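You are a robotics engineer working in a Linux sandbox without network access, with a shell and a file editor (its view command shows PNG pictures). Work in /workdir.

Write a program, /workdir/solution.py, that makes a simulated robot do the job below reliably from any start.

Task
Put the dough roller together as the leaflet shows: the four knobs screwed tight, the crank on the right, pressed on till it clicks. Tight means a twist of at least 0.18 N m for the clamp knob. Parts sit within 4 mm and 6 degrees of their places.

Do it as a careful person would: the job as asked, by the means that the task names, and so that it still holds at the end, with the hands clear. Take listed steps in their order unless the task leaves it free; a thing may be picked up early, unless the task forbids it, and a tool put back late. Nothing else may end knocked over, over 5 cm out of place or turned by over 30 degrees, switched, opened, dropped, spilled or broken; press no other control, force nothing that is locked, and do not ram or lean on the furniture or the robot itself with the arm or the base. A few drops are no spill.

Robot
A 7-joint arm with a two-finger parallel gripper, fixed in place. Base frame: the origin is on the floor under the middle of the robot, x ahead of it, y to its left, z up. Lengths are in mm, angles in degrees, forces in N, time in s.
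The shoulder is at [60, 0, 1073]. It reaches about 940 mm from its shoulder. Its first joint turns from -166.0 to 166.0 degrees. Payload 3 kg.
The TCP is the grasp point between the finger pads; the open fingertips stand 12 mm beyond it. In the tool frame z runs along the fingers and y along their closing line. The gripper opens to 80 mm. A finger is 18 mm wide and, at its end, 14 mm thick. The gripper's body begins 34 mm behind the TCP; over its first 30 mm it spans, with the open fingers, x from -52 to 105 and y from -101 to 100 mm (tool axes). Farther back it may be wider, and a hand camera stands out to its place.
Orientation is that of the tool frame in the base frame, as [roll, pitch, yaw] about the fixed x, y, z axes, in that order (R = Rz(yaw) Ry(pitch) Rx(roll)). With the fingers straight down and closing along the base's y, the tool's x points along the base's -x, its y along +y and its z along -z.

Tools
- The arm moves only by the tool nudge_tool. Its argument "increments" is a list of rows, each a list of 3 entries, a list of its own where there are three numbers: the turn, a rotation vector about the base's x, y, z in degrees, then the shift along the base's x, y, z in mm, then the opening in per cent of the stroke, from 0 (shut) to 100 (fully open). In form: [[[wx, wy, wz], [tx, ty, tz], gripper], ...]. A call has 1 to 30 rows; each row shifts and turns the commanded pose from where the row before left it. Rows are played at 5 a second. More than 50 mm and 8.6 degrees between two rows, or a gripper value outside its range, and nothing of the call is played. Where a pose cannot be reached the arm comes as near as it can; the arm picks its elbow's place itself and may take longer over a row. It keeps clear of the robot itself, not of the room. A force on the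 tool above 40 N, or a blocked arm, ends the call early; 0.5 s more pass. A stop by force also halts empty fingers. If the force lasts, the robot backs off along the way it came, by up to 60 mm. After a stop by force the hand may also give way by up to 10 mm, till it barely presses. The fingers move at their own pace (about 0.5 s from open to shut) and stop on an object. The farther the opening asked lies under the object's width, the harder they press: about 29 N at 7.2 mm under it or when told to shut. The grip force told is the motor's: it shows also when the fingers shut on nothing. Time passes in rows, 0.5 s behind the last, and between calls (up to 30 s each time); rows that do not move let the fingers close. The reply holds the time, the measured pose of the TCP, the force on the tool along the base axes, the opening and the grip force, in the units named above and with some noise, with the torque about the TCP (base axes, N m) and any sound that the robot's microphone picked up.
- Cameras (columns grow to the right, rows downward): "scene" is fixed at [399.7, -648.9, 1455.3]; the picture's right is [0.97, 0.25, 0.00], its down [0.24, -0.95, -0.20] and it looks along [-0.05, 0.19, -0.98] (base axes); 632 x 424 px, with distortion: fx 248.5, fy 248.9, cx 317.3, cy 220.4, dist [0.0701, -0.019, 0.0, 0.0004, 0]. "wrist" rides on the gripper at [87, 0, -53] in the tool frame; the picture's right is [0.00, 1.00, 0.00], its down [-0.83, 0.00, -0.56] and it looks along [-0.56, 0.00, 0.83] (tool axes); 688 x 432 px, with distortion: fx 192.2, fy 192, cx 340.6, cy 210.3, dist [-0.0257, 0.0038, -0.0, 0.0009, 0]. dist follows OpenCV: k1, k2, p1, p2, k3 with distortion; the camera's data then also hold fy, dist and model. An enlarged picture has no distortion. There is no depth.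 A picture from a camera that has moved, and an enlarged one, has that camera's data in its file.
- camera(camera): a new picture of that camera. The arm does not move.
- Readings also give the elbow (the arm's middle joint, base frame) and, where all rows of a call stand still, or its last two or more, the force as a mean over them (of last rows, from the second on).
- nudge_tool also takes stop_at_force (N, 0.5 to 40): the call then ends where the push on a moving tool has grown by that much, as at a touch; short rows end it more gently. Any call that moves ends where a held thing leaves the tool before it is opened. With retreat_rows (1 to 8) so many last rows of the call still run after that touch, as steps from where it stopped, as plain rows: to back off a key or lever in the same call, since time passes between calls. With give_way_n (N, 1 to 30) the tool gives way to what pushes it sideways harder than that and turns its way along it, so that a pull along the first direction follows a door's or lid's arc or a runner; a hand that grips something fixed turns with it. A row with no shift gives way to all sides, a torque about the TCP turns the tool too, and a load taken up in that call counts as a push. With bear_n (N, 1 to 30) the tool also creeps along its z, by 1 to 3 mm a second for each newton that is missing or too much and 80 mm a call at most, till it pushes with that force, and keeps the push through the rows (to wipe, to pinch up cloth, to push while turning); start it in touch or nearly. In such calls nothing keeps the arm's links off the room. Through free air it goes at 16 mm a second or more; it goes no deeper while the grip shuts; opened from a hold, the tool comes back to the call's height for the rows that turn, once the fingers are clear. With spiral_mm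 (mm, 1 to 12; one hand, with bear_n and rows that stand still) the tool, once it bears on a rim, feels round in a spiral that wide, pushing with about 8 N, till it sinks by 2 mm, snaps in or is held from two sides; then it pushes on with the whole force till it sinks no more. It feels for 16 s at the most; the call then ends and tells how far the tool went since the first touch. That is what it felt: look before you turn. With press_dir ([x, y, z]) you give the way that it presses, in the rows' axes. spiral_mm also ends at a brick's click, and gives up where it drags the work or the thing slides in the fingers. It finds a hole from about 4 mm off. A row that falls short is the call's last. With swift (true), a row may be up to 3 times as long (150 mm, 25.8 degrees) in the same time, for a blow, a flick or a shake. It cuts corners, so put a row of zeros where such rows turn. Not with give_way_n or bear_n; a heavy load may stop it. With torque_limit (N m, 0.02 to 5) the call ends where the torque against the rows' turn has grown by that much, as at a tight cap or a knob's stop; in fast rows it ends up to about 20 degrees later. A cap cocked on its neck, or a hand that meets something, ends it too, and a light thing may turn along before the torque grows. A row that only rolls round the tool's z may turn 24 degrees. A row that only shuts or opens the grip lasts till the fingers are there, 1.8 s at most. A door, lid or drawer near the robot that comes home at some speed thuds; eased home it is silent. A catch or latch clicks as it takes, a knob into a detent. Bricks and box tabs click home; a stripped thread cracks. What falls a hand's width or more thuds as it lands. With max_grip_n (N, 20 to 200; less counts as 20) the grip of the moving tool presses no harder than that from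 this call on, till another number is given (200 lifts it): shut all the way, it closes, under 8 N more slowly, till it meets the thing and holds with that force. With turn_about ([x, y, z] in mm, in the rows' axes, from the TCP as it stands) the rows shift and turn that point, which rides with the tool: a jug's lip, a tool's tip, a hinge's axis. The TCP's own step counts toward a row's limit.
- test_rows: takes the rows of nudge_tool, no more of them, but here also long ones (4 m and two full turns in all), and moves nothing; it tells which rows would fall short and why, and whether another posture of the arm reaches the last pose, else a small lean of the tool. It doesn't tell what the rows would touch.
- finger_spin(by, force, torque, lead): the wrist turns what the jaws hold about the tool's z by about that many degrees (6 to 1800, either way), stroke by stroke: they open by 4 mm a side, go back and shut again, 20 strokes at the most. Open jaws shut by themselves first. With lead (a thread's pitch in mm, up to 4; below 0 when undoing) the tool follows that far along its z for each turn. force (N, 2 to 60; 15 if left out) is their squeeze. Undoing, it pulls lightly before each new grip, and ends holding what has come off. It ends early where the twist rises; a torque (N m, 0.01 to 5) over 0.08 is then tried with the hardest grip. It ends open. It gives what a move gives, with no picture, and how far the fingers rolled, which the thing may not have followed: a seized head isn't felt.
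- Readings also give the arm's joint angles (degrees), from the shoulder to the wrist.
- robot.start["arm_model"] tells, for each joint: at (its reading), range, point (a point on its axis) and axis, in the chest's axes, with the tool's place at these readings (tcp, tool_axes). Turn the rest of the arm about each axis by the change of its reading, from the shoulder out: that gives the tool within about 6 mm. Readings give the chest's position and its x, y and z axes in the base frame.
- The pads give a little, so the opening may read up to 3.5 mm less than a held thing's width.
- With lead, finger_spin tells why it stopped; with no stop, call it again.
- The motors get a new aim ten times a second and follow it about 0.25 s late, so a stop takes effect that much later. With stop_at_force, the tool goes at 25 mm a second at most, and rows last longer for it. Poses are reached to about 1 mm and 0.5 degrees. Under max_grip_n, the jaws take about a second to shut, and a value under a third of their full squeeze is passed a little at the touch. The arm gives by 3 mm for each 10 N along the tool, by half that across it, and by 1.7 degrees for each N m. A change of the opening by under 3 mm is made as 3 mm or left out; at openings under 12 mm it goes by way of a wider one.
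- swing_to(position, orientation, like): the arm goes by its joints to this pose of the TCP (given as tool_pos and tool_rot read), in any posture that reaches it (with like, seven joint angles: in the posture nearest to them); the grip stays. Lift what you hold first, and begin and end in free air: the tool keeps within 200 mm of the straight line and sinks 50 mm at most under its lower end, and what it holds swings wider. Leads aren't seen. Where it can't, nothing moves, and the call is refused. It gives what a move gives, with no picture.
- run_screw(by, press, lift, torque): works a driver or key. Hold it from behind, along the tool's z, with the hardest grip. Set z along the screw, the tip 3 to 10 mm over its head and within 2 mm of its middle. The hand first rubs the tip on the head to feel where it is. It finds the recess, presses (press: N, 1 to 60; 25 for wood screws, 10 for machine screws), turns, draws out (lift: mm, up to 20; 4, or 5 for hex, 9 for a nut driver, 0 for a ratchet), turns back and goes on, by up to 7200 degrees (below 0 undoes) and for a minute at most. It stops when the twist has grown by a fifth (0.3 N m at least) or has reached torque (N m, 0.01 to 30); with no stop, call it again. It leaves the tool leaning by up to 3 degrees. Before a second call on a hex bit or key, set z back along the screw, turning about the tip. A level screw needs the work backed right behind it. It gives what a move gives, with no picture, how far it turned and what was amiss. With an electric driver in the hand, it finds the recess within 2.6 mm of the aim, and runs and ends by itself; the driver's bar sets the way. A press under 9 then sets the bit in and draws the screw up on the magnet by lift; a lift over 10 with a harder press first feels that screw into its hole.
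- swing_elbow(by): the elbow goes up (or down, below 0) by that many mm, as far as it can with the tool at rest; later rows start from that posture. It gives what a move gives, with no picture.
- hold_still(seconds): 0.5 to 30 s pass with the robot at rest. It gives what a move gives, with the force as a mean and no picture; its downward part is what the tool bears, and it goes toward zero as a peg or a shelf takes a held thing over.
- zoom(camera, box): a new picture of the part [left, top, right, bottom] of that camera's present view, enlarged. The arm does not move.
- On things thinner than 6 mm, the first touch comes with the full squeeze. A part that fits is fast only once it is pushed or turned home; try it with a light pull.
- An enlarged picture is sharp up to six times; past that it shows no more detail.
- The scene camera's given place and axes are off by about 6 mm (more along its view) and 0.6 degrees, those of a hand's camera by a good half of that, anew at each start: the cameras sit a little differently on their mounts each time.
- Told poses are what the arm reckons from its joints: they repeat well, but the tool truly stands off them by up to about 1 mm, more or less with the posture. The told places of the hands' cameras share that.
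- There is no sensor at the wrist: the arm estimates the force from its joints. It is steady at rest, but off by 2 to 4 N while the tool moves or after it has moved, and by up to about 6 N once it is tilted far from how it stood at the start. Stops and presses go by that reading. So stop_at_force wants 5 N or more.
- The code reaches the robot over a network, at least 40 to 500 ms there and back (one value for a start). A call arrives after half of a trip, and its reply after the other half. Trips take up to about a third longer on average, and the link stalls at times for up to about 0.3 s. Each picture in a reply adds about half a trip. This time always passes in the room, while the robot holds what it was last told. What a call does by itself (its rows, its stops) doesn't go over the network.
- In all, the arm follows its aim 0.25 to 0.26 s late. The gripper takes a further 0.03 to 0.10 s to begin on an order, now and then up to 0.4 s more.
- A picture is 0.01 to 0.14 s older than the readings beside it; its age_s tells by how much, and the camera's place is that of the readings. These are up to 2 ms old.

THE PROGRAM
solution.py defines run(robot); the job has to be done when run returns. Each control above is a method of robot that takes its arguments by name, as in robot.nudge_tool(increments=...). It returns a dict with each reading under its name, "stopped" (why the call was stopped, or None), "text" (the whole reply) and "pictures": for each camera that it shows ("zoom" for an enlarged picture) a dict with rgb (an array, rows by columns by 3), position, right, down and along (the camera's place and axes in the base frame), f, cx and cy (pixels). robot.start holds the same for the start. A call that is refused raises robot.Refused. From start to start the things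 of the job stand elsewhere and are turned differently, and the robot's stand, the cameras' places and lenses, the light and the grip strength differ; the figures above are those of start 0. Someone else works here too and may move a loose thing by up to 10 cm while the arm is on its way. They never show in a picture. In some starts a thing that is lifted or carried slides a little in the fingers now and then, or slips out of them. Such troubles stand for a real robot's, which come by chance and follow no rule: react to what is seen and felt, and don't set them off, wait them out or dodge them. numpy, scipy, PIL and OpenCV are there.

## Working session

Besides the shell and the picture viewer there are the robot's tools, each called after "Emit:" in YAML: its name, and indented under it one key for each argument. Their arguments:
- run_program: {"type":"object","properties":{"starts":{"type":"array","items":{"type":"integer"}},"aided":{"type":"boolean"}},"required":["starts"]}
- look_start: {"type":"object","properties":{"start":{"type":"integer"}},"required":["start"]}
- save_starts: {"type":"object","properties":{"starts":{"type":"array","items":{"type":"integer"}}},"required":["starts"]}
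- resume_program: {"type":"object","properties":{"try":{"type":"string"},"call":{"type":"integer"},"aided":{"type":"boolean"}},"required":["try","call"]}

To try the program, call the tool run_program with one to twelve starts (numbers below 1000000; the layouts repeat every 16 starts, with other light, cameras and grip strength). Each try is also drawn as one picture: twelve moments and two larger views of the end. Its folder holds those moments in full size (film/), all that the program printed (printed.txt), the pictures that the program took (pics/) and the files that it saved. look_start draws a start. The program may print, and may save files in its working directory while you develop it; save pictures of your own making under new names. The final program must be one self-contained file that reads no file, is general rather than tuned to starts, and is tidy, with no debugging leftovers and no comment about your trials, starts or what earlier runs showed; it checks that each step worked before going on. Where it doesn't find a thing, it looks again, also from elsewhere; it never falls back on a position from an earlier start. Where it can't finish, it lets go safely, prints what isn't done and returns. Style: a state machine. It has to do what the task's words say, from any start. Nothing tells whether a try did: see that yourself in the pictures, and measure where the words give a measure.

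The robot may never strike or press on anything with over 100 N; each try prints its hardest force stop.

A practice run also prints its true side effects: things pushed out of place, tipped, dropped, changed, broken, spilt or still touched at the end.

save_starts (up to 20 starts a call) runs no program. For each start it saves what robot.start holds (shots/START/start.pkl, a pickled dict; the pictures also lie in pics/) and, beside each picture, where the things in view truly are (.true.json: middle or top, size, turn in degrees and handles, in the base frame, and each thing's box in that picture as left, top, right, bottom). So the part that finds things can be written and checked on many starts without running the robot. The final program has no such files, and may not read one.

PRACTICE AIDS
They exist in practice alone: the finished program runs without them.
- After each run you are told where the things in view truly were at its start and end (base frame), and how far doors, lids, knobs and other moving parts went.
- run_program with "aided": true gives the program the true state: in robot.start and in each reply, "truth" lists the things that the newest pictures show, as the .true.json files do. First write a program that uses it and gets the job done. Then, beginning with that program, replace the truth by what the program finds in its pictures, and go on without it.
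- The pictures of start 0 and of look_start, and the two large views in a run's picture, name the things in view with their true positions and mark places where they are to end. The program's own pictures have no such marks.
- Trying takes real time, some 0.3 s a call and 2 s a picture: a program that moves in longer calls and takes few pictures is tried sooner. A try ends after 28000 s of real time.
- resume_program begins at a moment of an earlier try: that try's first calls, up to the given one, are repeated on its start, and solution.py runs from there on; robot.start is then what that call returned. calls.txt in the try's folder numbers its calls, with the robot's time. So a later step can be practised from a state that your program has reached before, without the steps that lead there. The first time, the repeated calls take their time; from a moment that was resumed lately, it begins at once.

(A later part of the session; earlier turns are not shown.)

Emit:
run_program:
  starts: [89,90,93,94,96,97,98,99,116,119,107,120]

```text
start 89: the program ran to its end; ended at 1319 s after 514 calls; force stops 0; side effects: none; picture: runs/063_start89/film.png
truly, at the start (base frame, mm): roller frame middle [348.0, -435.0, 812.0], turned 19.0 degrees; drive roller middle [591.0, -337.0, 768.0], turned -130.0 degrees; plain roller middle [635.0, -270.0, 768.0], turned -130.0 degrees; tall bearing block middle [271.0, -667.0, 769.0], turned -133.0 degrees; top bearing block middle [183.0, -586.0, 758.0], turned -133.0 degrees; tall bearing block middle [195.0, -711.0, 769.0], turned -138.0 degrees; top bearing block middle [291.0, -762.0, 756.0], turned 92.0 degrees; clamp knob middle [124.0, -611.0, 758.0], turned -138.0 degrees; clamp knob middle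 [48.0, -679.0, 758.0], turned -133.0 degrees; clamp knob middle [128.0, -679.0, 758.0], turned -133.0 degrees; clamp knob middle [99.0, -718.0, 758.0], turned -171.0 degrees; crank middle [163.0, -779.0, 784.0], turned -43.0 degrees; parts board middle [172.0, -685.0, 751.0], turned -133.0 degrees
truly, at the end (base frame, mm): roller frame middle [347.0, -434.0, 812.0], turned 19.0 degrees; drive roller middle [355.0, -432.0, 815.0], turned -71.0 degrees; plain roller middle [348.0, -434.0, 857.0], turned -71.0 degrees; tall bearing block middle [264.0, -462.0, 836.0], turned 19.0 degrees; top bearing block middle [264.0, -462.0, 867.0], turned 19.0 degrees; tall bearing block middle [430.0, -406.0, 836.0], turned -161.0 degrees; top bearing block middle [430.0, -406.0, 867.0], turned 19.0 degrees; clamp knob middle [439.0, -431.0, 887.0], turned 2.0 degrees; clamp knob middle [422.0, -380.0, 887.0], turned 36.0 degrees; clamp knob middle [272.0, -488.0, 887.0], turned -17.0 degrees; clamp knob middle [255.0, -437.0, 887.0], turned -83.0 degrees; crank middle [482.0, -399.0, 790.0], turned -71.0 degrees; leaflet middle [638.0, -752.0, 873.0], turned -129.0 degrees; parts board middle [172.0, -685.0, 751.0], turned -133.0 degrees; roller cradle middle [617.0, -307.0, 747.0], turned -130.0 degrees
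truly, parts that move: kitchen light switch slides from 0 (shut) to 4 (open) mm: -0 at the start, -0 to -0 on the way, -0 at the end
The dough roller is assembled.

start 90: the program ran to its end; ended at 1439 s after 544 calls; force stops 0; side effects: none; picture: runs/063_start90/film.png
truly, at the start (base frame, mm): roller frame middle [347.0, 467.0, 812.0], turned -50.0 degrees; drive roller middle [177.0, 647.0, 768.0], turned -54.0 degrees; plain roller middle [123.0, 706.0, 768.0], turned -54.0 degrees; tall bearing block middle [567.0, 317.0, 769.0], turned -22.0 degrees; top bearing block middle [445.0, 262.0, 758.0], turned -45.0 degrees; tall bearing block middle [609.0, 390.0, 761.0], turned 56.0 degrees; top bearing block middle [464.0, 228.0, 758.0], turned 142.0 degrees; clamp knob middle [481.0, 170.0, 758.0], turned -49.0 degrees; clamp knob middle [534.0, 124.0, 758.0], turned -45.0 degrees; clamp knob middle [588.0, 245.0, 758.0], turned 126.0 degrees; clamp knob middle [661.0, 181.0, 750.0], turned -45.0 degrees; crank middle [638.0, 235.0, 784.0], turned 45.0 degrees; parts board middle [544.0, 247.0, 751.0], turned -45.0 degrees; leaflet middle [600.0, 746.0, 873.0], turned -35.0 degrees; roller cradle middle [154.0, 680.0, 747.0], turned -54.0 degrees
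truly, at the end (base frame, mm): roller frame middle [347.0, 466.0, 812.0], turned -50.0 degrees; drive roller middle [351.0, 460.0, 815.0], turned -140.0 degrees; plain roller middle [346.0, 467.0, 857.0], turned 40.0 degrees; tall bearing block middle [403.0, 399.0, 836.0], turned -50.0 degrees; top bearing block middle [291.0, 534.0, 867.0], turned -51.0 degrees; tall bearing block middle [290.0, 534.0, 836.0], turned -50.0 degrees; top bearing block middle [403.0, 398.0, 867.0], turned -50.0 degrees; clamp knob middle [424.0, 416.0, 887.0], turned -33.0 degrees; clamp knob middle [382.0, 381.0, 887.0], turned 165.0 degrees; clamp knob middle [270.0, 517.0, 887.0], turned 5.0 degrees; clamp knob middle [311.0, 551.0, 887.0], turned -156.0 degrees; crank middle [434.0, 360.0, 788.0], turned -141.0 degrees; leaflet middle [600.0, 746.0, 873.0], turned -35.0 degrees; roller cradle middle [155.0, 680.0, 747.0], turned -54.0 degrees
truly, parts that move: kitchen light switch slides from 0 (shut) to 4 (open) mm: -0 at the start, -0 to -0 on the way, -0 at the end
Setback: the top block isn't home
Setback: the knob didn't catch the thread
The dough roller is assembled.

start 93: the program ran to its end; ended at 1465 s after 523 calls; force stops 0; side effects: none; picture: runs/063_start93/film.png
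truly, at the start (base frame, mm): roller frame middle [22.0, 550.0, 812.0], turned 19.0 degrees; drive roller middle [-218.0, 567.0, 768.0], turned 10.0 degrees; plain roller middle [-295.0, 544.0, 768.0], turned 10.0 degrees; tall bearing block middle [333.0, 589.0, 769.0], turned -116.0 degrees; top bearing block middle [280.0, 500.0, 758.0], turned 0.0 degrees; tall bearing block middle [368.0, 677.0, 769.0], turned 140.0 degrees; top bearing block middle [331.0, 448.0, 758.0], turned 7.0 degrees; clamp knob middle [412.0, 461.0, 758.0], turned 70.0 degrees; clamp knob middle [474.0, 454.0, 751.0], turned 132.0 degrees; clamp knob middle [335.0, 518.0, 758.0], turned -79.0 degrees; clamp knob middle [455.0, 530.0, 758.0], turned 110.0 degrees; crank middle [461.0, 603.0, 755.0], turned -76.0 degrees; roller cradle middle [-258.0, 561.0, 747.0], turned 10.0 degrees
truly, at the end (base frame, mm): roller frame middle [23.0, 548.0, 812.0], turned 18.0 degrees; drive roller middle [31.0, 551.0, 815.0], turned 108.0 degrees; plain roller middle [22.0, 549.0, 857.0], turned 108.0 degrees; tall bearing block middle [107.0, 576.0, 836.0], turned -161.0 degrees; top bearing block middle [107.0, 577.0, 867.0], turned 19.0 degrees; tall bearing block middle [-60.0, 521.0, 836.0], turned 19.0 degrees; top bearing block middle [-60.0, 521.0, 867.0], turned 19.0 degrees; clamp knob middle [115.0, 551.0, 887.0], turned 85.0 degrees; clamp knob middle [-52.0, 495.0, 887.0], turned 23.0 degrees; clamp knob middle [98.0, 602.0, 887.0], turned -83.0 degrees; clamp knob middle [-69.0, 546.0, 887.0], turned 51.0 degrees; crank middle [153.0, 596.0, 788.0], turned 109.0 degrees; leaflet middle [107.0, 929.0, 873.0], turned -3.0 degrees; roller cradle middle [-258.0, 561.0, 747.0],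 turned 10.0 degrees
The dough roller is assembled.

start 94: the program ran to its end; ended at 1609 s after 553 calls; force stops 0; side effects: none; picture: runs/063_start94/film.png
truly, at the start (base frame, mm): roller frame middle [292.0, 405.0, 812.0], turned -44.0 degrees; drive roller middle [161.0, 588.0, 768.0], turned -64.0 degrees; plain roller middle [118.0, 656.0, 768.0], turned -64.0 degrees; tall bearing block middle [530.0, 276.0, 769.0], turned -45.0 degrees; top bearing block middle [637.0, 303.0, 750.0], turned 71.0 degrees; tall bearing block middle [569.0, 237.0, 769.0], turned -45.0 degrees; top bearing block middle [435.0, 199.0, 758.0], turned 126.0 degrees; clamp knob middle [496.0, 91.0, 758.0], turned -45.0 degrees; clamp knob middle [534.0, 53.0, 758.0], turned -45.0 degrees; clamp knob middle [537.0, 132.0, 758.0], turned -45.0 degrees; clamp knob middle [608.0, 69.0, 750.0], turned 65.0 degrees; crank middle [614.0, 150.0, 759.0], turned -76.0 degrees; parts board middle [544.0, 177.0, 751.0], turned -45.0 degrees
truly, at the end (base frame, mm): roller frame middle [292.0, 405.0, 812.0], turned -44.0 degrees; drive roller middle [298.0, 400.0, 815.0], turned 46.0 degrees; plain roller middle [292.0, 406.0, 857.0], turned -134.0 degrees; tall bearing block middle [356.0, 344.0, 836.0], turned 136.0 degrees; top bearing block middle [229.0, 467.0, 867.0], turned -44.0 degrees; tall bearing block middle [230.0, 467.0, 836.0], turned -44.0 degrees; top bearing block middle [356.0, 344.0, 867.0], turned 136.0 degrees; clamp knob middle [248.0, 486.0, 887.0], turned -86.0 degrees; clamp knob middle [210.0, 447.0, 887.0], turned -54.0 degrees; clamp knob middle [374.0, 364.0, 887.0], turned -169.0 degrees; clamp knob middle [337.0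, 325.0, 887.0], turned 41.0 degrees; crank middle [394.0, 312.0, 788.0], turned 46.0 degrees; leaflet middle [631.0, 630.0, 873.0], turned -44.0 degrees; roller cradle middle [144.0, 624.0, 747.0], turned -64.0 degrees
Setback: the top block isn't home
Setback: the knob didn't catch the thread
The dough roller is assembled.

start 96: the program ran to its end; ended at 1513 s after 529 calls; force stops 0; side effects: none; picture: runs/063_start96/film.png
truly, at the start (base frame, mm): roller frame middle [440.0, -440.0, 812.0], turned -34.0 degrees; drive roller middle [698.0, -292.0, 768.0], turned -124.0 degrees; plain roller middle [735.0, -221.0, 768.0], turned -124.0 degrees; tall bearing block middle [345.0, -602.0, 769.0], turned 80.0 degrees; top bearing block middle [274.0, -528.0, 758.0], turned -141.0 degrees; tall bearing block middle [352.0, -728.0, 769.0], turned 115.0 degrees; top bearing block middle [225.0, -552.0, 758.0], turned -105.0 degrees; clamp knob middle [197.0, -602.0, 758.0], turned -135.0 degrees; clamp knob middle [159.0, -640.0, 758.0], turned -135.0 degrees; clamp knob middle [273.0, -651.0, 758.0], turned -180.0 degrees; clamp knob middle [200.0, -681.0, 758.0], turned -135.0 degrees; crank middle [241.0, -718.0, 759.0], turned 149.0 degrees
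truly, at the end (base frame, mm): roller frame middle [439.0, -440.0, 812.0], turned -34.0 degrees; drive roller middle [447.0, -445.0, 815.0], turned 56.0 degrees; plain roller middle [440.0, -441.0, 857.0], turned 56.0 degrees; tall bearing block middle [512.0, -490.0, 836.0], turned 146.0 degrees; top bearing block middle [366.0, -391.0, 867.0], turned -35.0 degrees; tall bearing block middle [367.0, -391.0, 836.0], turned 146.0 degrees; top bearing block middle [512.0, -490.0, 867.0], turned -35.0 degrees; clamp knob middle [352.0, -413.0, 887.0], turned -154.0 degrees; clamp knob middle [527.0, -467.0, 887.0], turned 156.0 degrees; clamp knob middle [497.0, -512.0, 887.0], turned 44.0 degrees; clamp knob middle [382.0, -368.0, 887.0], turned -77.0 degrees; crank middle [556.0, -516.0, 788.0], turned 56.0 degrees; leaflet middle [841.0, -607.0, 873.0], turned -135.0 degrees; parts board middle [283.0, -651.0, 751.0], turned -135.0 degrees
truly, parts that move: kitchen light switch slides from 0 (shut) to 4 (open) mm: -0 at the start, -0 to -0 on the way, -0 at the end
The dough roller is assembled.

start 97: the program ran to its end; ended at 1500 s after 542 calls; force stops 1, the hardest at 40 N; side effects: none; picture: runs/063_start97/film.png
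truly, at the start (base frame, mm): roller frame middle [153.0, 430.0, 812.0], turned -19.0 degrees; drive roller middle [-148.0, 499.0, 768.0], turned 15.0 degrees; plain roller middle [-223.0, 470.0, 768.0], turned 15.0 degrees; tall bearing block middle [388.0, 593.0, 761.0], turned 84.0 degrees; top bearing block middle [443.0, 505.0, 758.0], turned 25.0 degrees; tall bearing block middle [338.0, 481.0, 769.0], turned 143.0 degrees; top bearing block middle [384.0, 381.0, 758.0], turned 167.0 degrees; clamp knob middle [446.0, 358.0, 758.0], turned 4.0 degrees; clamp knob middle [513.0, 341.0, 758.0], turned -72.0 degrees; clamp knob middle [438.0, 431.0, 758.0], turned -95.0 degrees; clamp knob middle [496.0, 420.0, 758.0], turned 4.0 degrees; crank middle [532.0, 549.0, 752.0], turned 135.0 degrees; parts board middle [413.0, 451.0, 751.0], turned 4.0 degrees; leaflet middle [43.0, 839.0, 873.0], turned -2.0 degrees
truly, at the end (base frame, mm): roller frame middle [152.0, 429.0, 812.0], turned -19.0 degrees; drive roller middle [160.0, 427.0, 815.0], turned 71.0 degrees; plain roller middle [152.0, 430.0, 857.0], turned 71.0 degrees; tall bearing block middle [235.0, 401.0, 836.0], turned -19.0 degrees; top bearing block middle [235.0, 402.0, 867.0], turned -19.0 degrees; tall bearing block middle [69.0, 458.0, 836.0], turned -19.0 degrees; top bearing block middle [69.0, 458.0, 867.0], turned -19.0 degrees; clamp knob middle [60.0, 432.0, 887.0], turned 20.0 degrees; clamp knob middle [77.0, 483.0, 887.0], turned -178.0 degrees; clamp knob middle [244.0, 427.0, 887.0], turned 71.0 degrees; clamp knob middle [227.0, 376.0, 887.0], turned -139.0 degrees; crank middle [284.0, 386.0, 788.0], turned 71.0 degrees; leaflet middle [43.0, 839.0, 873.0], turned -2.0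 degrees; parts board middle [413.0, 451.0, 751.0], turned 4.0 degrees
truly, parts that move: kitchen light switch slides from 0 (shut) to 4 (open) mm: -0 at the start, -0 to -0 on the way, -0 at the end
Setback: the top block isn't home
The dough roller is assembled.

start 98: the program ran to its end; ended at 1435 s after 532 calls; force stops 0; side effects: none; picture: runs/063_start98/film.png
truly, at the start (base frame, mm): roller frame middle [440.0, 429.0, 812.0], turned -48.0 degrees; drive roller middle [312.0, 633.0, 768.0], turned -42.0 degrees; plain roller middle [246.0, 679.0, 768.0], turned -42.0 degrees; tall bearing block middle [745.0, 264.0, 769.0], turned -44.0 degrees; top bearing block middle [587.0, 262.0, 758.0], turned -45.0 degrees; tall bearing block middle [774.0, 368.0, 766.0], turned -15.0 degrees; top bearing block middle [645.0, 327.0, 758.0], turned -95.0 degrees; clamp knob middle [640.0, 134.0, 758.0], turned -126.0 degrees; clamp knob middle [708.0, 130.0, 758.0], turned -91.0 degrees; clamp knob middle [699.0, 283.0, 758.0], turned -82.0 degrees; clamp knob middle [759.0, 147.0, 750.0], turned 48.0 degrees; crank middle [808.0, 252.0, 759.0], turned -127.0 degrees; roller cradle middle [282.0, 660.0, 747.0], turned -42.0 degrees
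truly, at the end (base frame, mm): roller frame middle [440.0, 428.0, 812.0], turned -48.0 degrees; drive roller middle [445.0, 422.0, 815.0], turned 42.0 degrees; plain roller middle [439.0, 429.0, 857.0], turned -138.0 degrees; tall bearing block middle [381.0, 493.0, 836.0], turned 132.0 degrees; top bearing block middle [499.0, 363.0, 867.0], turned -47.0 degrees; tall bearing block middle [499.0, 363.0, 836.0], turned -48.0 degrees; top bearing block middle [381.0, 493.0, 867.0], turned -48.0 degrees; clamp knob middle [361.0, 475.0, 887.0], turned 173.0 degrees; clamp knob middle [519.0, 381.0, 887.0], turned 2.0 degrees; clamp knob middle [479.0, 345.0, 887.0], turned -90.0 degrees; clamp knob middle [401.0, 511.0, 887.0], turned 118.0 degrees; crank middle [535.0, 328.0, 788.0], turned 42.0 degrees; leaflet middle [749.0, 740.0, 873.0], turned -45.0 degrees; roller cradle middle [282.0, 660.0, 747.0], turned -42.0 degrees; parts board middle [686.0, 248.0, 751.0], turned -45.0 degrees
truly, parts that move: kitchen light switch slides from 0 (shut) to 4 (open) mm: -0 at the start, -0 to -0 on the way, -0 at the end
Setback: the top block isn't home
The dough roller is assembled.

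start 99: the program ran to its end; ended at 1412 s after 550 calls; force stops 0; side effects: none; picture: runs/063_start99/film.png
truly, at the start (base frame, mm): roller frame middle [559.0, 29.0, 812.0], turned 114.0 degrees; drive roller middle [601.0, 306.0, 768.0], turned -86.0 degrees; plain roller middle [586.0, 386.0, 768.0], turned -86.0 degrees; tall bearing block middle [761.0, -219.0, 765.0], turned 142.0 degrees; top bearing block middle [550.0, -180.0, 758.0], turned -90.0 degrees; tall bearing block middle [701.0, -295.0, 769.0], turned 83.0 degrees; top bearing block middle [570.0, -239.0, 758.0], turned -75.0 degrees; clamp knob middle [515.0, -286.0, 758.0], turned -90.0 degrees; clamp knob middle [515.0, -340.0, 758.0], turned -90.0 degrees; clamp knob middle [573.0, -286.0, 758.0], turned -90.0 degrees; clamp knob middle [573.0, -340.0, 758.0], turned -90.0 degrees; crank middle [727.0, -359.0, 755.0], turned -122.0 degrees; parts board middle [610.0, -260.0, 751.0], turned -90.0 degrees
truly, at the end (base frame, mm): roller frame middle [559.0, 29.0, 812.0], turned 114.0 degrees; drive roller middle [556.0, 36.0, 815.0], turned -156.0 degrees; plain roller middle [559.0, 28.0, 857.0], turned -156.0 degrees; tall bearing block middle [595.0, -52.0, 836.0], turned 114.0 degrees; top bearing block middle [595.0, -51.0, 867.0], turned 114.0 degrees; tall bearing block middle [523.0, 109.0, 836.0], turned 114.0 degrees; top bearing block middle [523.0, 109.0, 867.0], turned -66.0 degrees; clamp knob middle [547.0, 120.0, 887.0], turned -92.0 degrees; clamp knob middle [498.0, 98.0, 887.0], turned 31.0 degrees; clamp knob middle [570.0, -63.0, 887.0], turned -121.0 degrees; clamp knob middle [619.0, -40.0, 887.0], turned 53.0 degrees; crank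 middle [498.0, 152.0, 788.0], turned -156.0 degrees; leaflet middle [996.0, 69.0, 873.0], turned -84.0 degrees; parts board middle [610.0, -260.0, 751.0], turned -90.0 degrees
truly, parts that move: kitchen light switch slides from 0 (shut) to 4 (open) mm: -0 at the start, -0 to -0 on the way, -0 at the end
Setback: the tall block has slipped out of the fingers
The dough roller is assembled.

start 116: the program ran to its end; ended at 1510 s after 518 calls; force stops 0; side effects: none; picture: runs/063_start116/film.png
truly, at the start (base frame, mm): roller frame middle [359.0, 354.0, 812.0], turned -49.0 degrees; drive roller middle [185.0, 587.0, 768.0], turned -55.0 degrees; plain roller middle [132.0, 648.0, 768.0], turned -55.0 degrees; tall bearing block middle [575.0, 250.0, 769.0], turned 70.0 degrees; top bearing block middle [478.0, 228.0, 758.0], turned -41.0 degrees; tall bearing block middle [652.0, 319.0, 769.0], turned -164.0 degrees; top bearing block middle [520.0, 192.0, 758.0], turned -41.0 degrees; clamp knob middle [544.0, 121.0, 758.0], turned -40.0 degrees; clamp knob middle [577.0, 97.0, 758.0], turned -41.0 degrees; clamp knob middle [586.0, 172.0, 758.0], turned -124.0 degrees; clamp knob middle [661.0, 168.0, 758.0], turned 45.0 degrees; crank middle [674.0, 204.0, 757.0], turned -12.0 degrees; roller cradle middle [162.0, 621.0, 747.0], turned -55.0 degrees
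truly, at the end (base frame, mm): roller frame middle [358.0, 353.0, 812.0], turned -49.0 degrees; drive roller middle [364.0, 347.0, 815.0], turned 41.0 degrees; plain roller middle [358.0, 354.0, 857.0], turned 41.0 degrees; tall bearing block middle [416.0, 287.0, 836.0], turned -49.0 degrees; top bearing block middle [416.0, 287.0, 867.0], turned -50.0 degrees; tall bearing block middle [301.0, 420.0, 836.0], turned 131.0 degrees; top bearing block middle [301.0, 420.0, 867.0], turned -49.0 degrees; clamp knob middle [436.0, 304.0, 887.0], turned 144.0 degrees; clamp knob middle [280.0, 402.0, 887.0], turned -29.0 degrees; clamp knob middle [321.0, 437.0, 887.0], turned 138.0 degrees; clamp knob middle [395.0, 269.0, 887.0], turned -5.0 degrees; crank middle [452.0, 252.0, 788.0], turned 41.0 degrees; parts board middle [578.0, 221.0, 751.0], turned -41.0 degrees; leaflet middle [566.0, 778.0, 873.0], turned -48.0 degrees
truly, parts that move: kitchen light switch slides from 0 (shut) to 4 (open) mm: -0 at the start, -0 to -0 on the way, -0 at the end
The dough roller is assembled.

start 119: the program ran to its end; ended at 1475 s after 539 calls; force stops 0; side effects: none; picture: runs/063_start119/film.png
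truly, at the start (base frame, mm): roller frame middle [519.0, -430.0, 812.0], turned 51.0 degrees; drive roller middle [735.0, -265.0, 768.0], turned -140.0 degrees; plain roller middle [790.0, -206.0, 768.0], turned -140.0 degrees; tall bearing block middle [421.0, -605.0, 769.0], turned -56.0 degrees; top bearing block middle [368.0, -552.0, 758.0], turned -135.0 degrees; tall bearing block middle [488.0, -748.0, 748.0], turned -136.0 degrees; top bearing block middle [329.0, -590.0, 758.0], turned -135.0 degrees; clamp knob middle [268.0, -602.0, 758.0], turned -135.0 degrees; clamp knob middle [202.0, -638.0, 758.0], turned -16.0 degrees; clamp knob middle [309.0, -643.0, 758.0], turned -135.0 degrees; clamp knob middle [237.0, -707.0, 750.0], turned -57.0 degrees; crank middle [301.0, -778.0, 752.0], turned -11.0 degrees; parts board middle [354.0, -651.0, 751.0], turned -135.0 degrees
truly, at the end (base frame, mm): roller frame middle [519.0, -429.0, 812.0], turned 51.0 degrees; drive roller middle [524.0, -423.0, 815.0], turned 141.0 degrees; plain roller middle [519.0, -429.0, 857.0], turned 141.0 degrees; tall bearing block middle [574.0, -361.0, 836.0], turned -129.0 degrees; top bearing block middle [574.0, -361.0, 867.0], turned 51.0 degrees; tall bearing block middle [464.0, -498.0, 836.0], turned 51.0 degrees; top bearing block middle [464.0, -497.0, 867.0], turned -129.0 degrees; clamp knob middle [553.0, -344.0, 887.0], turned -107.0 degrees; clamp knob middle [595.0, -378.0, 887.0], turned -6.0 degrees; clamp knob middle [442.0, -481.0, 887.0], turned 95.0 degrees; clamp knob middle [484.0, -515.0, 887.0], turned 175.0 degrees; crank middle [603.0, -320.0, 788.0], turned 141.0 degrees; leaflet middle [917.0, -633.0, 873.0], turned -143.0 degrees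; parts board middle [354.0, -651.0, 751.0], turned -135.0 degrees; roller cradle middle [766.0, -239.0, 747.0], turned -140.0 degrees
The dough roller is assembled.

start 107: the program ran to its end; ended at 1399 s after 551 calls; force stops 0; side effects: none; picture: runs/063_start107/film.png
truly, at the start (base frame, mm): roller frame middle [242.0, 550.0, 812.0], turned 20.0 degrees; drive roller middle [101.0, 817.0, 768.0], turned -29.0 degrees; plain roller middle [27.0, 847.0, 768.0], turned -29.0 degrees; tall bearing block middle [476.0, 515.0, 769.0], turned -9.0 degrees; top bearing block middle [375.0, 403.0, 758.0], turned -45.0 degrees; tall bearing block middle [498.0, 449.0, 769.0], turned -45.0 degrees; top bearing block middle [448.0, 383.0, 758.0], turned 83.0 degrees; clamp knob middle [425.0, 303.0, 758.0], turned -45.0 degrees; clamp knob middle [483.0, 288.0, 758.0], turned 127.0 degrees; clamp knob middle [524.0, 404.0, 758.0], turned -19.0 degrees; clamp knob middle [594.0, 328.0, 750.0], turned -145.0 degrees; crank middle [613.0, 411.0, 759.0], turned 131.0 degrees; parts board middle [474.0, 389.0, 751.0], turned -45.0 degrees
truly, at the end (base frame, mm): roller frame middle [242.0, 550.0, 812.0], turned 19.0 degrees; drive roller middle [250.0, 552.0, 815.0], turned 109.0 degrees; plain roller middle [242.0, 550.0, 857.0], turned 109.0 degrees; tall bearing block middle [159.0, 521.0, 836.0], turned 19.0 degrees; top bearing block middle [325.0, 579.0, 867.0], turned 19.0 degrees; tall bearing block middle [326.0, 579.0, 836.0], turned -161.0 degrees; top bearing block middle [159.0, 521.0, 867.0], turned -161.0 degrees; clamp knob middle [150.0, 546.0, 887.0], turned -20.0 degrees; clamp knob middle [316.0, 604.0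, 887.0], turned 39.0 degrees; clamp knob middle [168.0, 495.0, 887.0], turned -136.0 degrees; clamp knob middle [334.0, 553.0, 887.0], turned 120.0 degrees; crank middle [372.0, 598.0, 788.0], turned 109.0 degrees; leaflet middle [573.0, 827.0, 873.0], turned -51.0 degrees; roller cradle middle [66.0, 837.0, 747.0], turned -29.0 degrees
Setback: the top block isn't home
Setback: the knob didn't catch the thread
The dough roller is assembled.

start 120: the program ran to its end; ended at 1304 s after 509 calls; force stops 0; side effects: none; picture: runs/063_start120/film.png
truly, at the start (base frame, mm): roller frame middle [127.0, 584.0, 812.0], turned 164.0 degrees; drive roller middle [-100.0, 591.0, 768.0], turned -12.0 degrees; plain roller middle [-180.0, 599.0, 768.0], turned -12.0 degrees; tall bearing block middle [485.0, 716.0, 769.0], turned -155.0 degrees; top bearing block middle [377.0, 496.0, 758.0], turned -166.0 degrees; tall bearing block middle [372.0, 676.0, 769.0], turned -65.0 degrees; top bearing block middle [412.0, 581.0, 758.0], turned 63.0 degrees; clamp knob middle [481.0, 505.0, 758.0], turned -2.0 degrees; clamp knob middle [535.0, 504.0, 758.0], turned -2.0 degrees; clamp knob middle [490.0, 607.0, 758.0], turned 81.0 degrees; clamp knob middle [537.0, 562.0, 758.0], turned -2.0 degrees; crank middle [551.0, 675.0, 755.0], turned -100.0 degrees
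truly, at the end (base frame, mm): roller frame middle [127.0, 584.0, 812.0], turned 165.0 degrees; drive roller middle [120.0, 586.0, 815.0], turned -105.0 degrees; plain roller middle [127.0, 584.0, 857.0], turned 75.0 degrees; tall bearing block middle [43.0, 607.0, 836.0], turned -15.0 degrees; top bearing block middle [43.0, 607.0, 867.0], turned 164.0 degrees; tall bearing block middle [212.0, 560.0, 836.0], turned 165.0 degrees; top bearing block middle [212.0, 560.0, 867.0], turned 165.0 degrees; clamp knob middle [50.0, 633.0, 887.0], turned 15.0 degrees; clamp knob middle [205.0, 534.0, 887.0], turned 47.0 degrees; clamp knob middle [35.0, 581.0, 887.0], turned -9.0 degrees; clamp knob middle [219.0, 586.0, 887.0], turned 24.0 degrees; crank middle [-6.0, 620.0, 788.0], turned 73.0 degrees; leaflet middle [222.0, 993.0, 873.0], turned -1.0 degrees; roller cradle middle [-139.0, 600.0, 747.0], turned -12.0 degrees
truly, parts that move: kitchen light switch slides from 0 (shut) to 4 (open) mm: -0 at the start, -0 to -0 on the way, -0 at the end
The dough roller is assembled.
```

```bash
cd /workdir; md5sum solution.py dev/final_v6.py; ls runs | tail -15; wc -l solution.py
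```

```text
4cc0085f4febbfc5a118bf04315c3d0a  solution.py
4cc0085f4febbfc5a118bf04315c3d0a  dev/final_v6.py
062_start91
062_start92
062_start95
063_start107
063_start116
063_start119
063_start120
063_start89
063_start90
063_start93
063_start94
063_start96
063_start97
063_start98
063_start99
2294 solution.py
```

View /workdir/runs/063_start99/film.png

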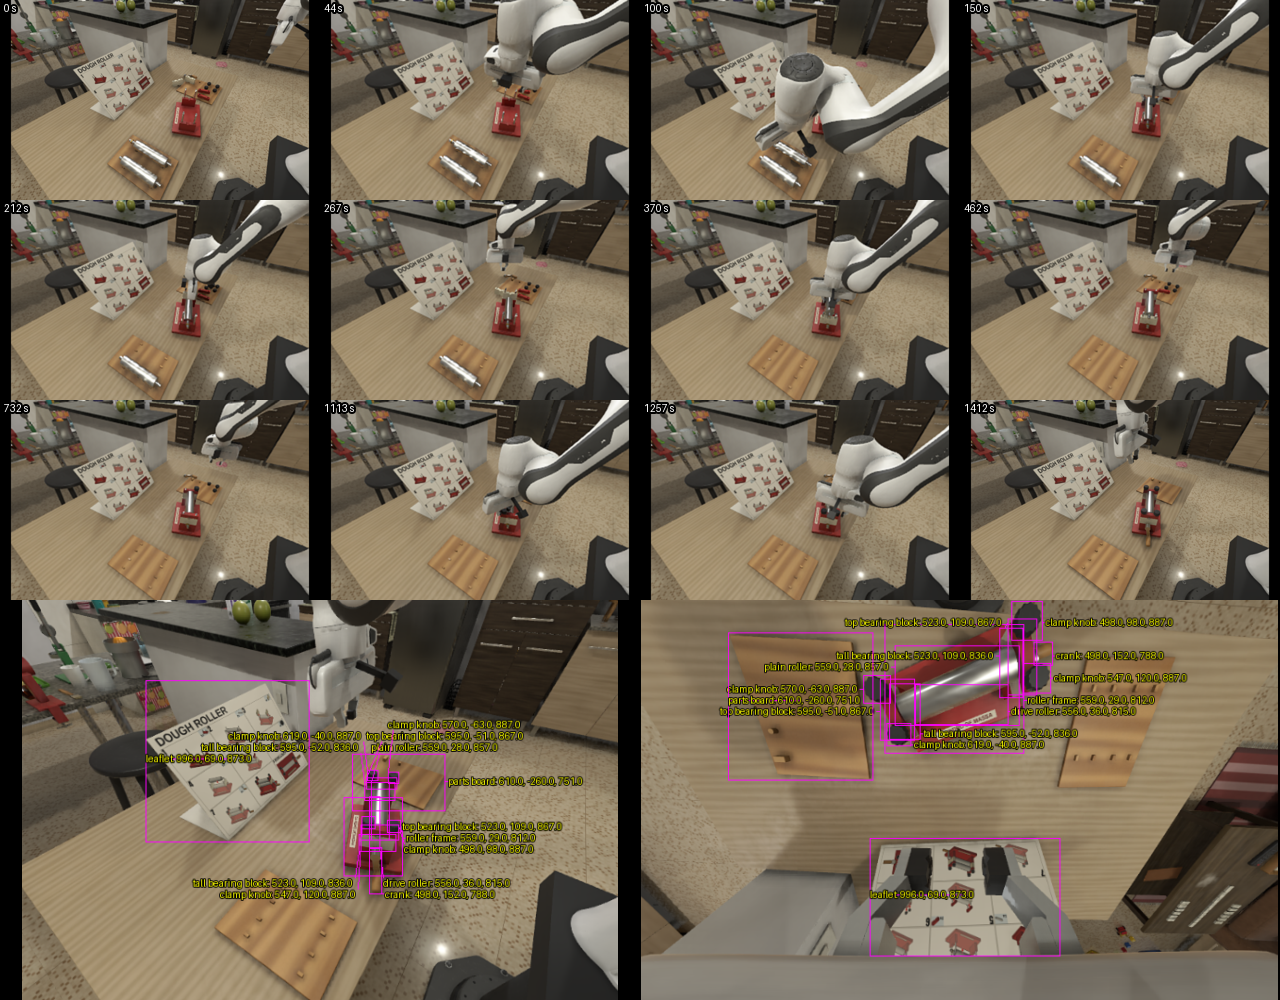

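Emit:
run_program:
  starts: [108,111,117,118]

```text
start 108: the program ran to its end; ended at 1566 s after 597 calls; force stops 0; side effects: none; picture: runs/064_start108/film.png
truly, at the start (base frame, mm): roller frame middle [383.0, 530.0, 812.0], turned -34.0 degrees; drive roller middle [231.0, 684.0, 768.0], turned -41.0 degrees; plain roller middle [165.0, 730.0, 768.0], turned -41.0 degrees; tall bearing block middle [684.0, 457.0, 761.0], turned 41.0 degrees; top bearing block middle [493.0, 282.0, 758.0], turned -38.0 degrees; tall bearing block middle [675.0, 364.0, 769.0], turned -100.0 degrees; top bearing block middle [602.0, 430.0, 758.0], turned -66.0 degrees; clamp knob middle [583.0, 263.0, 758.0], turned -35.0 degrees; clamp knob middle [651.0, 175.0, 750.0], turned -7.0 degrees; clamp knob middle [576.0, 326.0, 758.0], turned 83.0 degrees; clamp knob middle [650.0, 252.0, 758.0], turned 43.0 degrees; crank middle [745.0, 281.0, 756.0], turned -117.0 degrees
truly, at the end (base frame, mm): roller frame middle [383.0, 530.0, 812.0], turned -34.0 degrees; drive roller middle [389.0, 526.0, 815.0], turned 56.0 degrees; plain roller middle [382.0, 530.0, 857.0], turned 56.0 degrees; tall bearing block middle [456.0, 480.0, 836.0], turned 146.0 degrees; top bearing block middle [310.0, 580.0, 867.0], turned 146.0 degrees; tall bearing block middle [310.0, 580.0, 836.0], turned -34.0 degrees; top bearing block middle [455.0, 480.0, 867.0], turned -34.0 degrees; clamp knob middle [325.0, 602.0, 887.0], turned 128.0 degrees; clamp knob middle [295.0, 557.0, 887.0], turned 29.0 degrees; clamp knob middle [470.0, 502.0, 887.0], turned 166.0 degrees; clamp knob middle [440.0, 458.0, 887.0], turned 14.0 degrees; crank middle [496.0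, 452.0, 788.0], turned -125.0 degrees; leaflet middle [574.0, 888.0, 873.0], turned -44.0 degrees; roller cradle middle [201.0, 711.0, 747.0], turned -41.0 degrees
truly, parts that move: kitchen light switch slides from 0 (shut) to 4 (open) mm: -0 at the start, -0 to -0 on the way, -0 at the end
Setback: the tall block has slipped out of the fingers
Setback: the tall block has slipped out of the fingers
Setback: the tall block has slipped out of the fingers
The dough roller is assembled.

start 111: the program ran to its end; ended at 1553 s after 534 calls; force stops 0; side effects: none; picture: runs/064_start111/film.png
truly, at the start (base frame, mm): roller frame middle [362.0, 421.0, 812.0], turned -28.0 degrees; drive roller middle [202.0, 636.0, 768.0], turned -44.0 degrees; plain roller middle [138.0, 684.0, 768.0], turned -44.0 degrees; tall bearing block middle [592.0, 335.0, 769.0], turned -70.0 degrees; top bearing block middle [498.0, 265.0, 758.0], turned -124.0 degrees; tall bearing block middle [704.0, 307.0, 748.0], turned -126.0 degrees; top bearing block middle [520.0, 187.0, 758.0], turned -45.0 degrees; clamp knob middle [531.0, 127.0, 758.0], turned -45.0 degrees; clamp knob middle [569.0, 88.0, 758.0], turned -45.0 degrees; clamp knob middle [572.0, 168.0, 758.0], turned -45.0 degrees; clamp knob middle [626.0, 145.0, 758.0], turned 12.0 degrees; crank middle [747.0, 205.0, 752.0], turned 88.0 degrees; roller cradle middle [173.0, 664.0, 747.0], turned -44.0 degrees
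truly, at the end (base frame, mm): roller frame middle [362.0, 421.0, 812.0], turned -28.0 degrees; drive roller middle [368.0, 417.0, 815.0], turned 62.0 degrees; plain roller middle [362.0, 421.0, 857.0], turned 62.0 degrees; tall bearing block middle [283.0, 462.0, 836.0], turned 152.0 degrees; top bearing block middle [284.0, 462.0, 867.0], turned 152.0 degrees; tall bearing block middle [440.0, 379.0, 836.0], turned 152.0 degrees; top bearing block middle [439.0, 380.0, 867.0], turned -28.0 degrees; clamp knob middle [271.0, 438.0, 887.0], turned -146.0 degrees; clamp knob middle [452.0, 403.0, 887.0], turned 113.0 degrees; clamp knob middle [297.0, 486.0, 887.0], turned 5.0 degrees; clamp knob middle [427.0, 356.0, 887.0], turned -70.0 degrees; crank middle [485.0, 359.0, 788.0], turned 62.0 degrees; leaflet middle [621.0, 721.0, 873.0], turned -34.0 degrees; roller cradle middle [174.0, 664.0, 747.0], turned -44.0 degrees
Setback: the knob has moved
The dough roller is assembled.

start 117: the program ran to its end; ended at 1526 s after 538 calls; force stops 0; side effects: none; picture: runs/064_start117/film.png
truly, at the start (base frame, mm): roller frame middle [620.0, -30.0, 812.0], turned -97.0 degrees; drive roller middle [595.0, 193.0, 768.0], turned -82.0 degrees; plain roller middle [574.0, 271.0, 768.0], turned -82.0 degrees; tall bearing block middle [697.0, -266.0, 769.0], turned -95.0 degrees; top bearing block middle [556.0, -296.0, 758.0], turned -82.0 degrees; tall bearing block middle [658.0, -377.0, 769.0], turned 33.0 degrees; top bearing block middle [618.0, -267.0, 758.0], turned -176.0 degrees; clamp knob middle [509.0, -350.0, 758.0], turned 3.0 degrees; clamp knob middle [515.0, -440.0, 758.0], turned -90.0 degrees; clamp knob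 middle [573.0, -386.0, 758.0], turned -90.0 degrees; clamp knob middle [625.0, -454.0, 758.0], turned 33.0 degrees; crank middle [720.0, -443.0, 756.0], turned -121.0 degrees; roller cradle middle [590.0, 234.0, 747.0], turned -82.0 degrees; parts board middle [610.0, -360.0, 751.0], turned -90.0 degrees
truly, at the end (base frame, mm): roller frame middle [619.0, -30.0, 812.0], turned -97.0 degrees; drive roller middle [619.0, -38.0, 815.0], turned -7.0 degrees; plain roller middle [620.0, -30.0, 857.0], turned -6.0 degrees; tall bearing block middle [630.0, 57.0, 836.0], turned 84.0 degrees; top bearing block middle [630.0, 57.0, 867.0], turned 83.0 degrees; tall bearing block middle [610.0, -118.0, 836.0], turned 84.0 degrees; top bearing block middle [610.0, -118.0, 867.0], turned -97.0 degrees; clamp knob middle [602.0, 60.0, 887.0], turned -106.0 degrees; clamp knob middle [656.0, 54.0, 887.0], turned -155.0 degrees; clamp knob middle [636.0, -121.0, 887.0], turned 142.0 degrees; clamp knob middle [583.0, -115.0, 887.0], turned 129.0 degrees; crank middle [607.0, -168.0, 788.0], turned -6.0 degrees; leaflet middle [978.0, -88.0, 873.0], turned -90.0 degrees; roller cradle middle [590.0, 234.0, 747.0], turned -82.0 degrees
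Setback: the fingers didn't close on the knob
The dough roller is assembled.

start 118: the program ran to its end; ended at 1391 s after 560 calls; force stops 0; side effects: none; picture: runs/064_start118/film.png
truly, at the start (base frame, mm): roller frame middle [460.0, -390.0, 812.0], turned -158.0 degrees; drive roller middle [670.0, -260.0, 768.0], turned -133.0 degrees; plain roller middle [717.0, -195.0, 768.0], turned -133.0 degrees; tall bearing block middle [240.0, -657.0, 769.0], turned 40.0 degrees; top bearing block middle [290.0, -530.0, 758.0], turned -96.0 degrees; tall bearing block middle [327.0, -752.0, 765.0], turned 90.0 degrees; top bearing block middle [223.0, -555.0, 758.0], turned -135.0 degrees; clamp knob middle [162.0, -566.0, 758.0], turned -135.0 degrees; clamp knob middle [114.0, -610.0, 758.0], turned -56.0 degrees; clamp knob middle [289.0, -637.0, 758.0], turned 106.0 degrees; clamp knob middle [165.0, -646.0, 758.0], turned -135.0 degrees; crank middle [235.0, -709.0, 784.0], turned -45.0 degrees
truly, at the end (base frame, mm): roller frame middle [459.0, -390.0, 812.0], turned -158.0 degrees; drive roller middle [452.0, -393.0, 815.0], turned 112.0 degrees; plain roller middle [461.0, -390.0, 857.0], turned -68.0 degrees; tall bearing block middle [541.0, -358.0, 836.0], turned 22.0 degrees; top bearing block middle [541.0, -357.0, 867.0], turned -158.0 degrees; tall bearing block middle [378.0, -423.0, 836.0], turned -158.0 degrees; top bearing block middle [378.0, -423.0, 867.0], turned 21.0 degrees; clamp knob middle [388.0, -447.0, 887.0], turned -25.0 degrees; clamp knob middle [531.0, -332.0, 887.0], turned -30.0 degrees; clamp knob middle [368.0, -397.0, 887.0], turned 166.0 degrees; clamp knob middle [551.0, -382.0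, 887.0], turned 161.0 degrees; crank middle [384.0, -883.0, 751.0], turned -160.0 degrees; leaflet middle [800.0, -594.0, 873.0], turned -141.0 degrees; roller cradle middle [698.0, -231.0, 747.0], turned -132.0 degrees
Setback: the knob didn't catch the thread
Setback: the crank has slipped out of the fingers
Setback: there is no way to take the crank
Setback: there is no way to take the crank
Setback: there is no way to take the crank
Setback: there is no way to take the crank
Setback: there is no way to take the crank
Setback: there is no way to take the crank
Setback: there is no way to take the crank
Setback: there is no way to take the crank
Setback: there is no way to take the crank
Setback: there is no way to take the crank
Setback: there is no way to take the crank
Setback: there is no way to take the crank
Setback: there is no way to take the crank
Setback: there is no way to take the crank
Setback: there is no way to take the crank
Not done: fitting 1 x crank.
```

View /workdir/runs/064_start118/film.png

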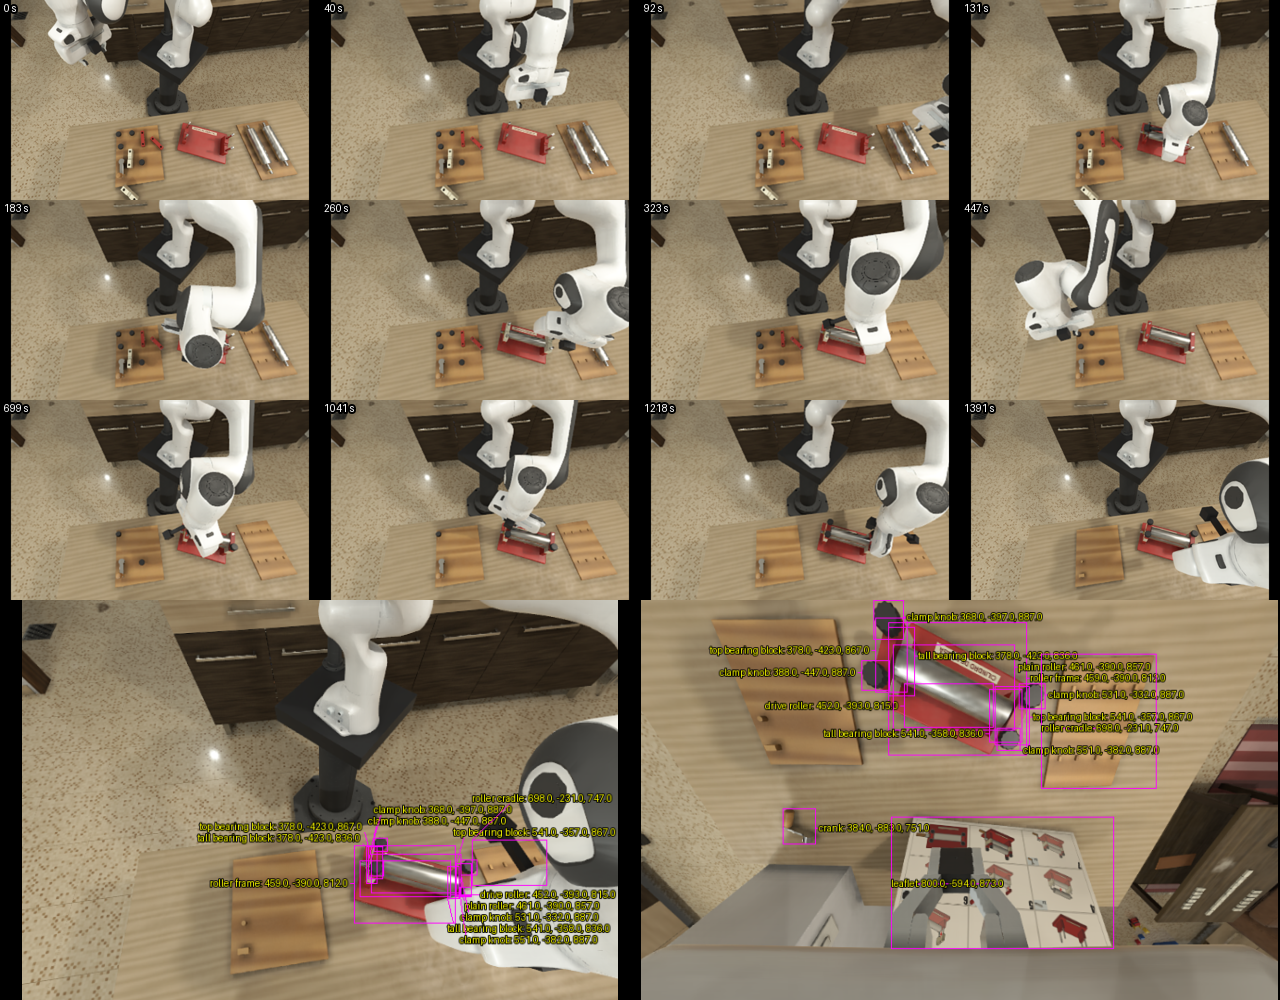

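```bash
cd /workdir; ls runs/064_start118; tail -75 runs/064_start118/calls.txt | cut -c1-260; ls src; wc -l src/*
```

```text
calls.txt
film
film.png
pics
printed.txt
solution.py
486 1218.0 s finger_spin
487 1219.0 s nudge_tool
488 1276.4 s finger_spin
489 1277.4 s nudge_tool
490 1289.3 s finger_spin
491 1290.5 s nudge_tool
492 1291.4 s nudge_tool
493 1292.6 s swing_to
494 1293.6 s nudge_tool
495 1293.6 s zoom
496 1296.5 s swing_to
497 1297.4 s nudge_tool
498 1297.5 s zoom
499 1301.0 s swing_to
500 1302.5 s nudge_tool
501 1302.6 s zoom
502 1303.4 s nudge_tool
503 1305.2 s swing_to
504 1306.1 s nudge_tool
505 1306.2 s zoom
506 1317.8 s nudge_tool
507 1321.6 s swing_to
508 1325.5 s nudge_tool
509 1325.5 s zoom
510 1327.6 s nudge_tool
511 1329.0 s nudge_tool
512 1330.7 s nudge_tool
513 1331.9 s nudge_tool
514 1333.3 s nudge_tool
515 1334.8 s nudge_tool
516 1334.9 s zoom
517 1337.1 s nudge_tool
518 1338.2 s swing_to
519 1339.2 s nudge_tool
520 1340.6 s swing_to
521 1341.6 s nudge_tool
522 1341.7 s zoom
523 1344.9 s swing_to
524 1345.9 s nudge_tool
525 1346.0 s zoom
526 1352.4 s swing_to
527 1355.1 s nudge_tool
528 1355.2 s zoom
529 1357.1 s nudge_tool
530 1357.2 s zoom
531 1359.3 s nudge_tool
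532 1359.4 s zoom
533 1361.4 s nudge_tool
534 1361.4 s zoom
535 1363.2 s nudge_tool
536 1363.3 s zoom
537 1365.1 s nudge_tool
538 1365.2 s zoom
539 1367.0 s nudge_tool
540 1367.1 s zoom
541 1368.8 s nudge_tool
542 1368.9 s zoom
543 1370.8 s nudge_tool
544 1370.8 s zoom
545 1372.7 s nudge_tool
546 1372.8 s zoom
547 1374.5 s nudge_tool
548 1374.6 s zoom
549 1376.5 s nudge_tool
550 1376.5 s zoom
551 1378.4 s nudge_tool
552 1378.5 s zoom
553 1380.3 s nudge_tool
554 1380.4 s zoom
555 1382.3 s nudge_tool
556 1382.4 s zoom
557 1384.1 s nudge_tool
558 1385.2 s nudge_tool
559 1390.2 s swing_to
560 1391.2 s nudge_tool
a_geometry.py
b_parts.py
c_vision.py
d_search.py
e_arm.py
f_scene.py
g_plan.py
h_pilot.py
i_job.py
z_debug.py
   284 src/a_geometry.py
   300 src/b_parts.py
   183 src/c_vision.py
   137 src/d_search.py
   215 src/e_arm.py
   262 src/f_scene.py
   260 src/g_plan.py
   183 src/h_pilot.py
   515 src/i_job.py
    75 src/z_debug.py
  2414 total
```

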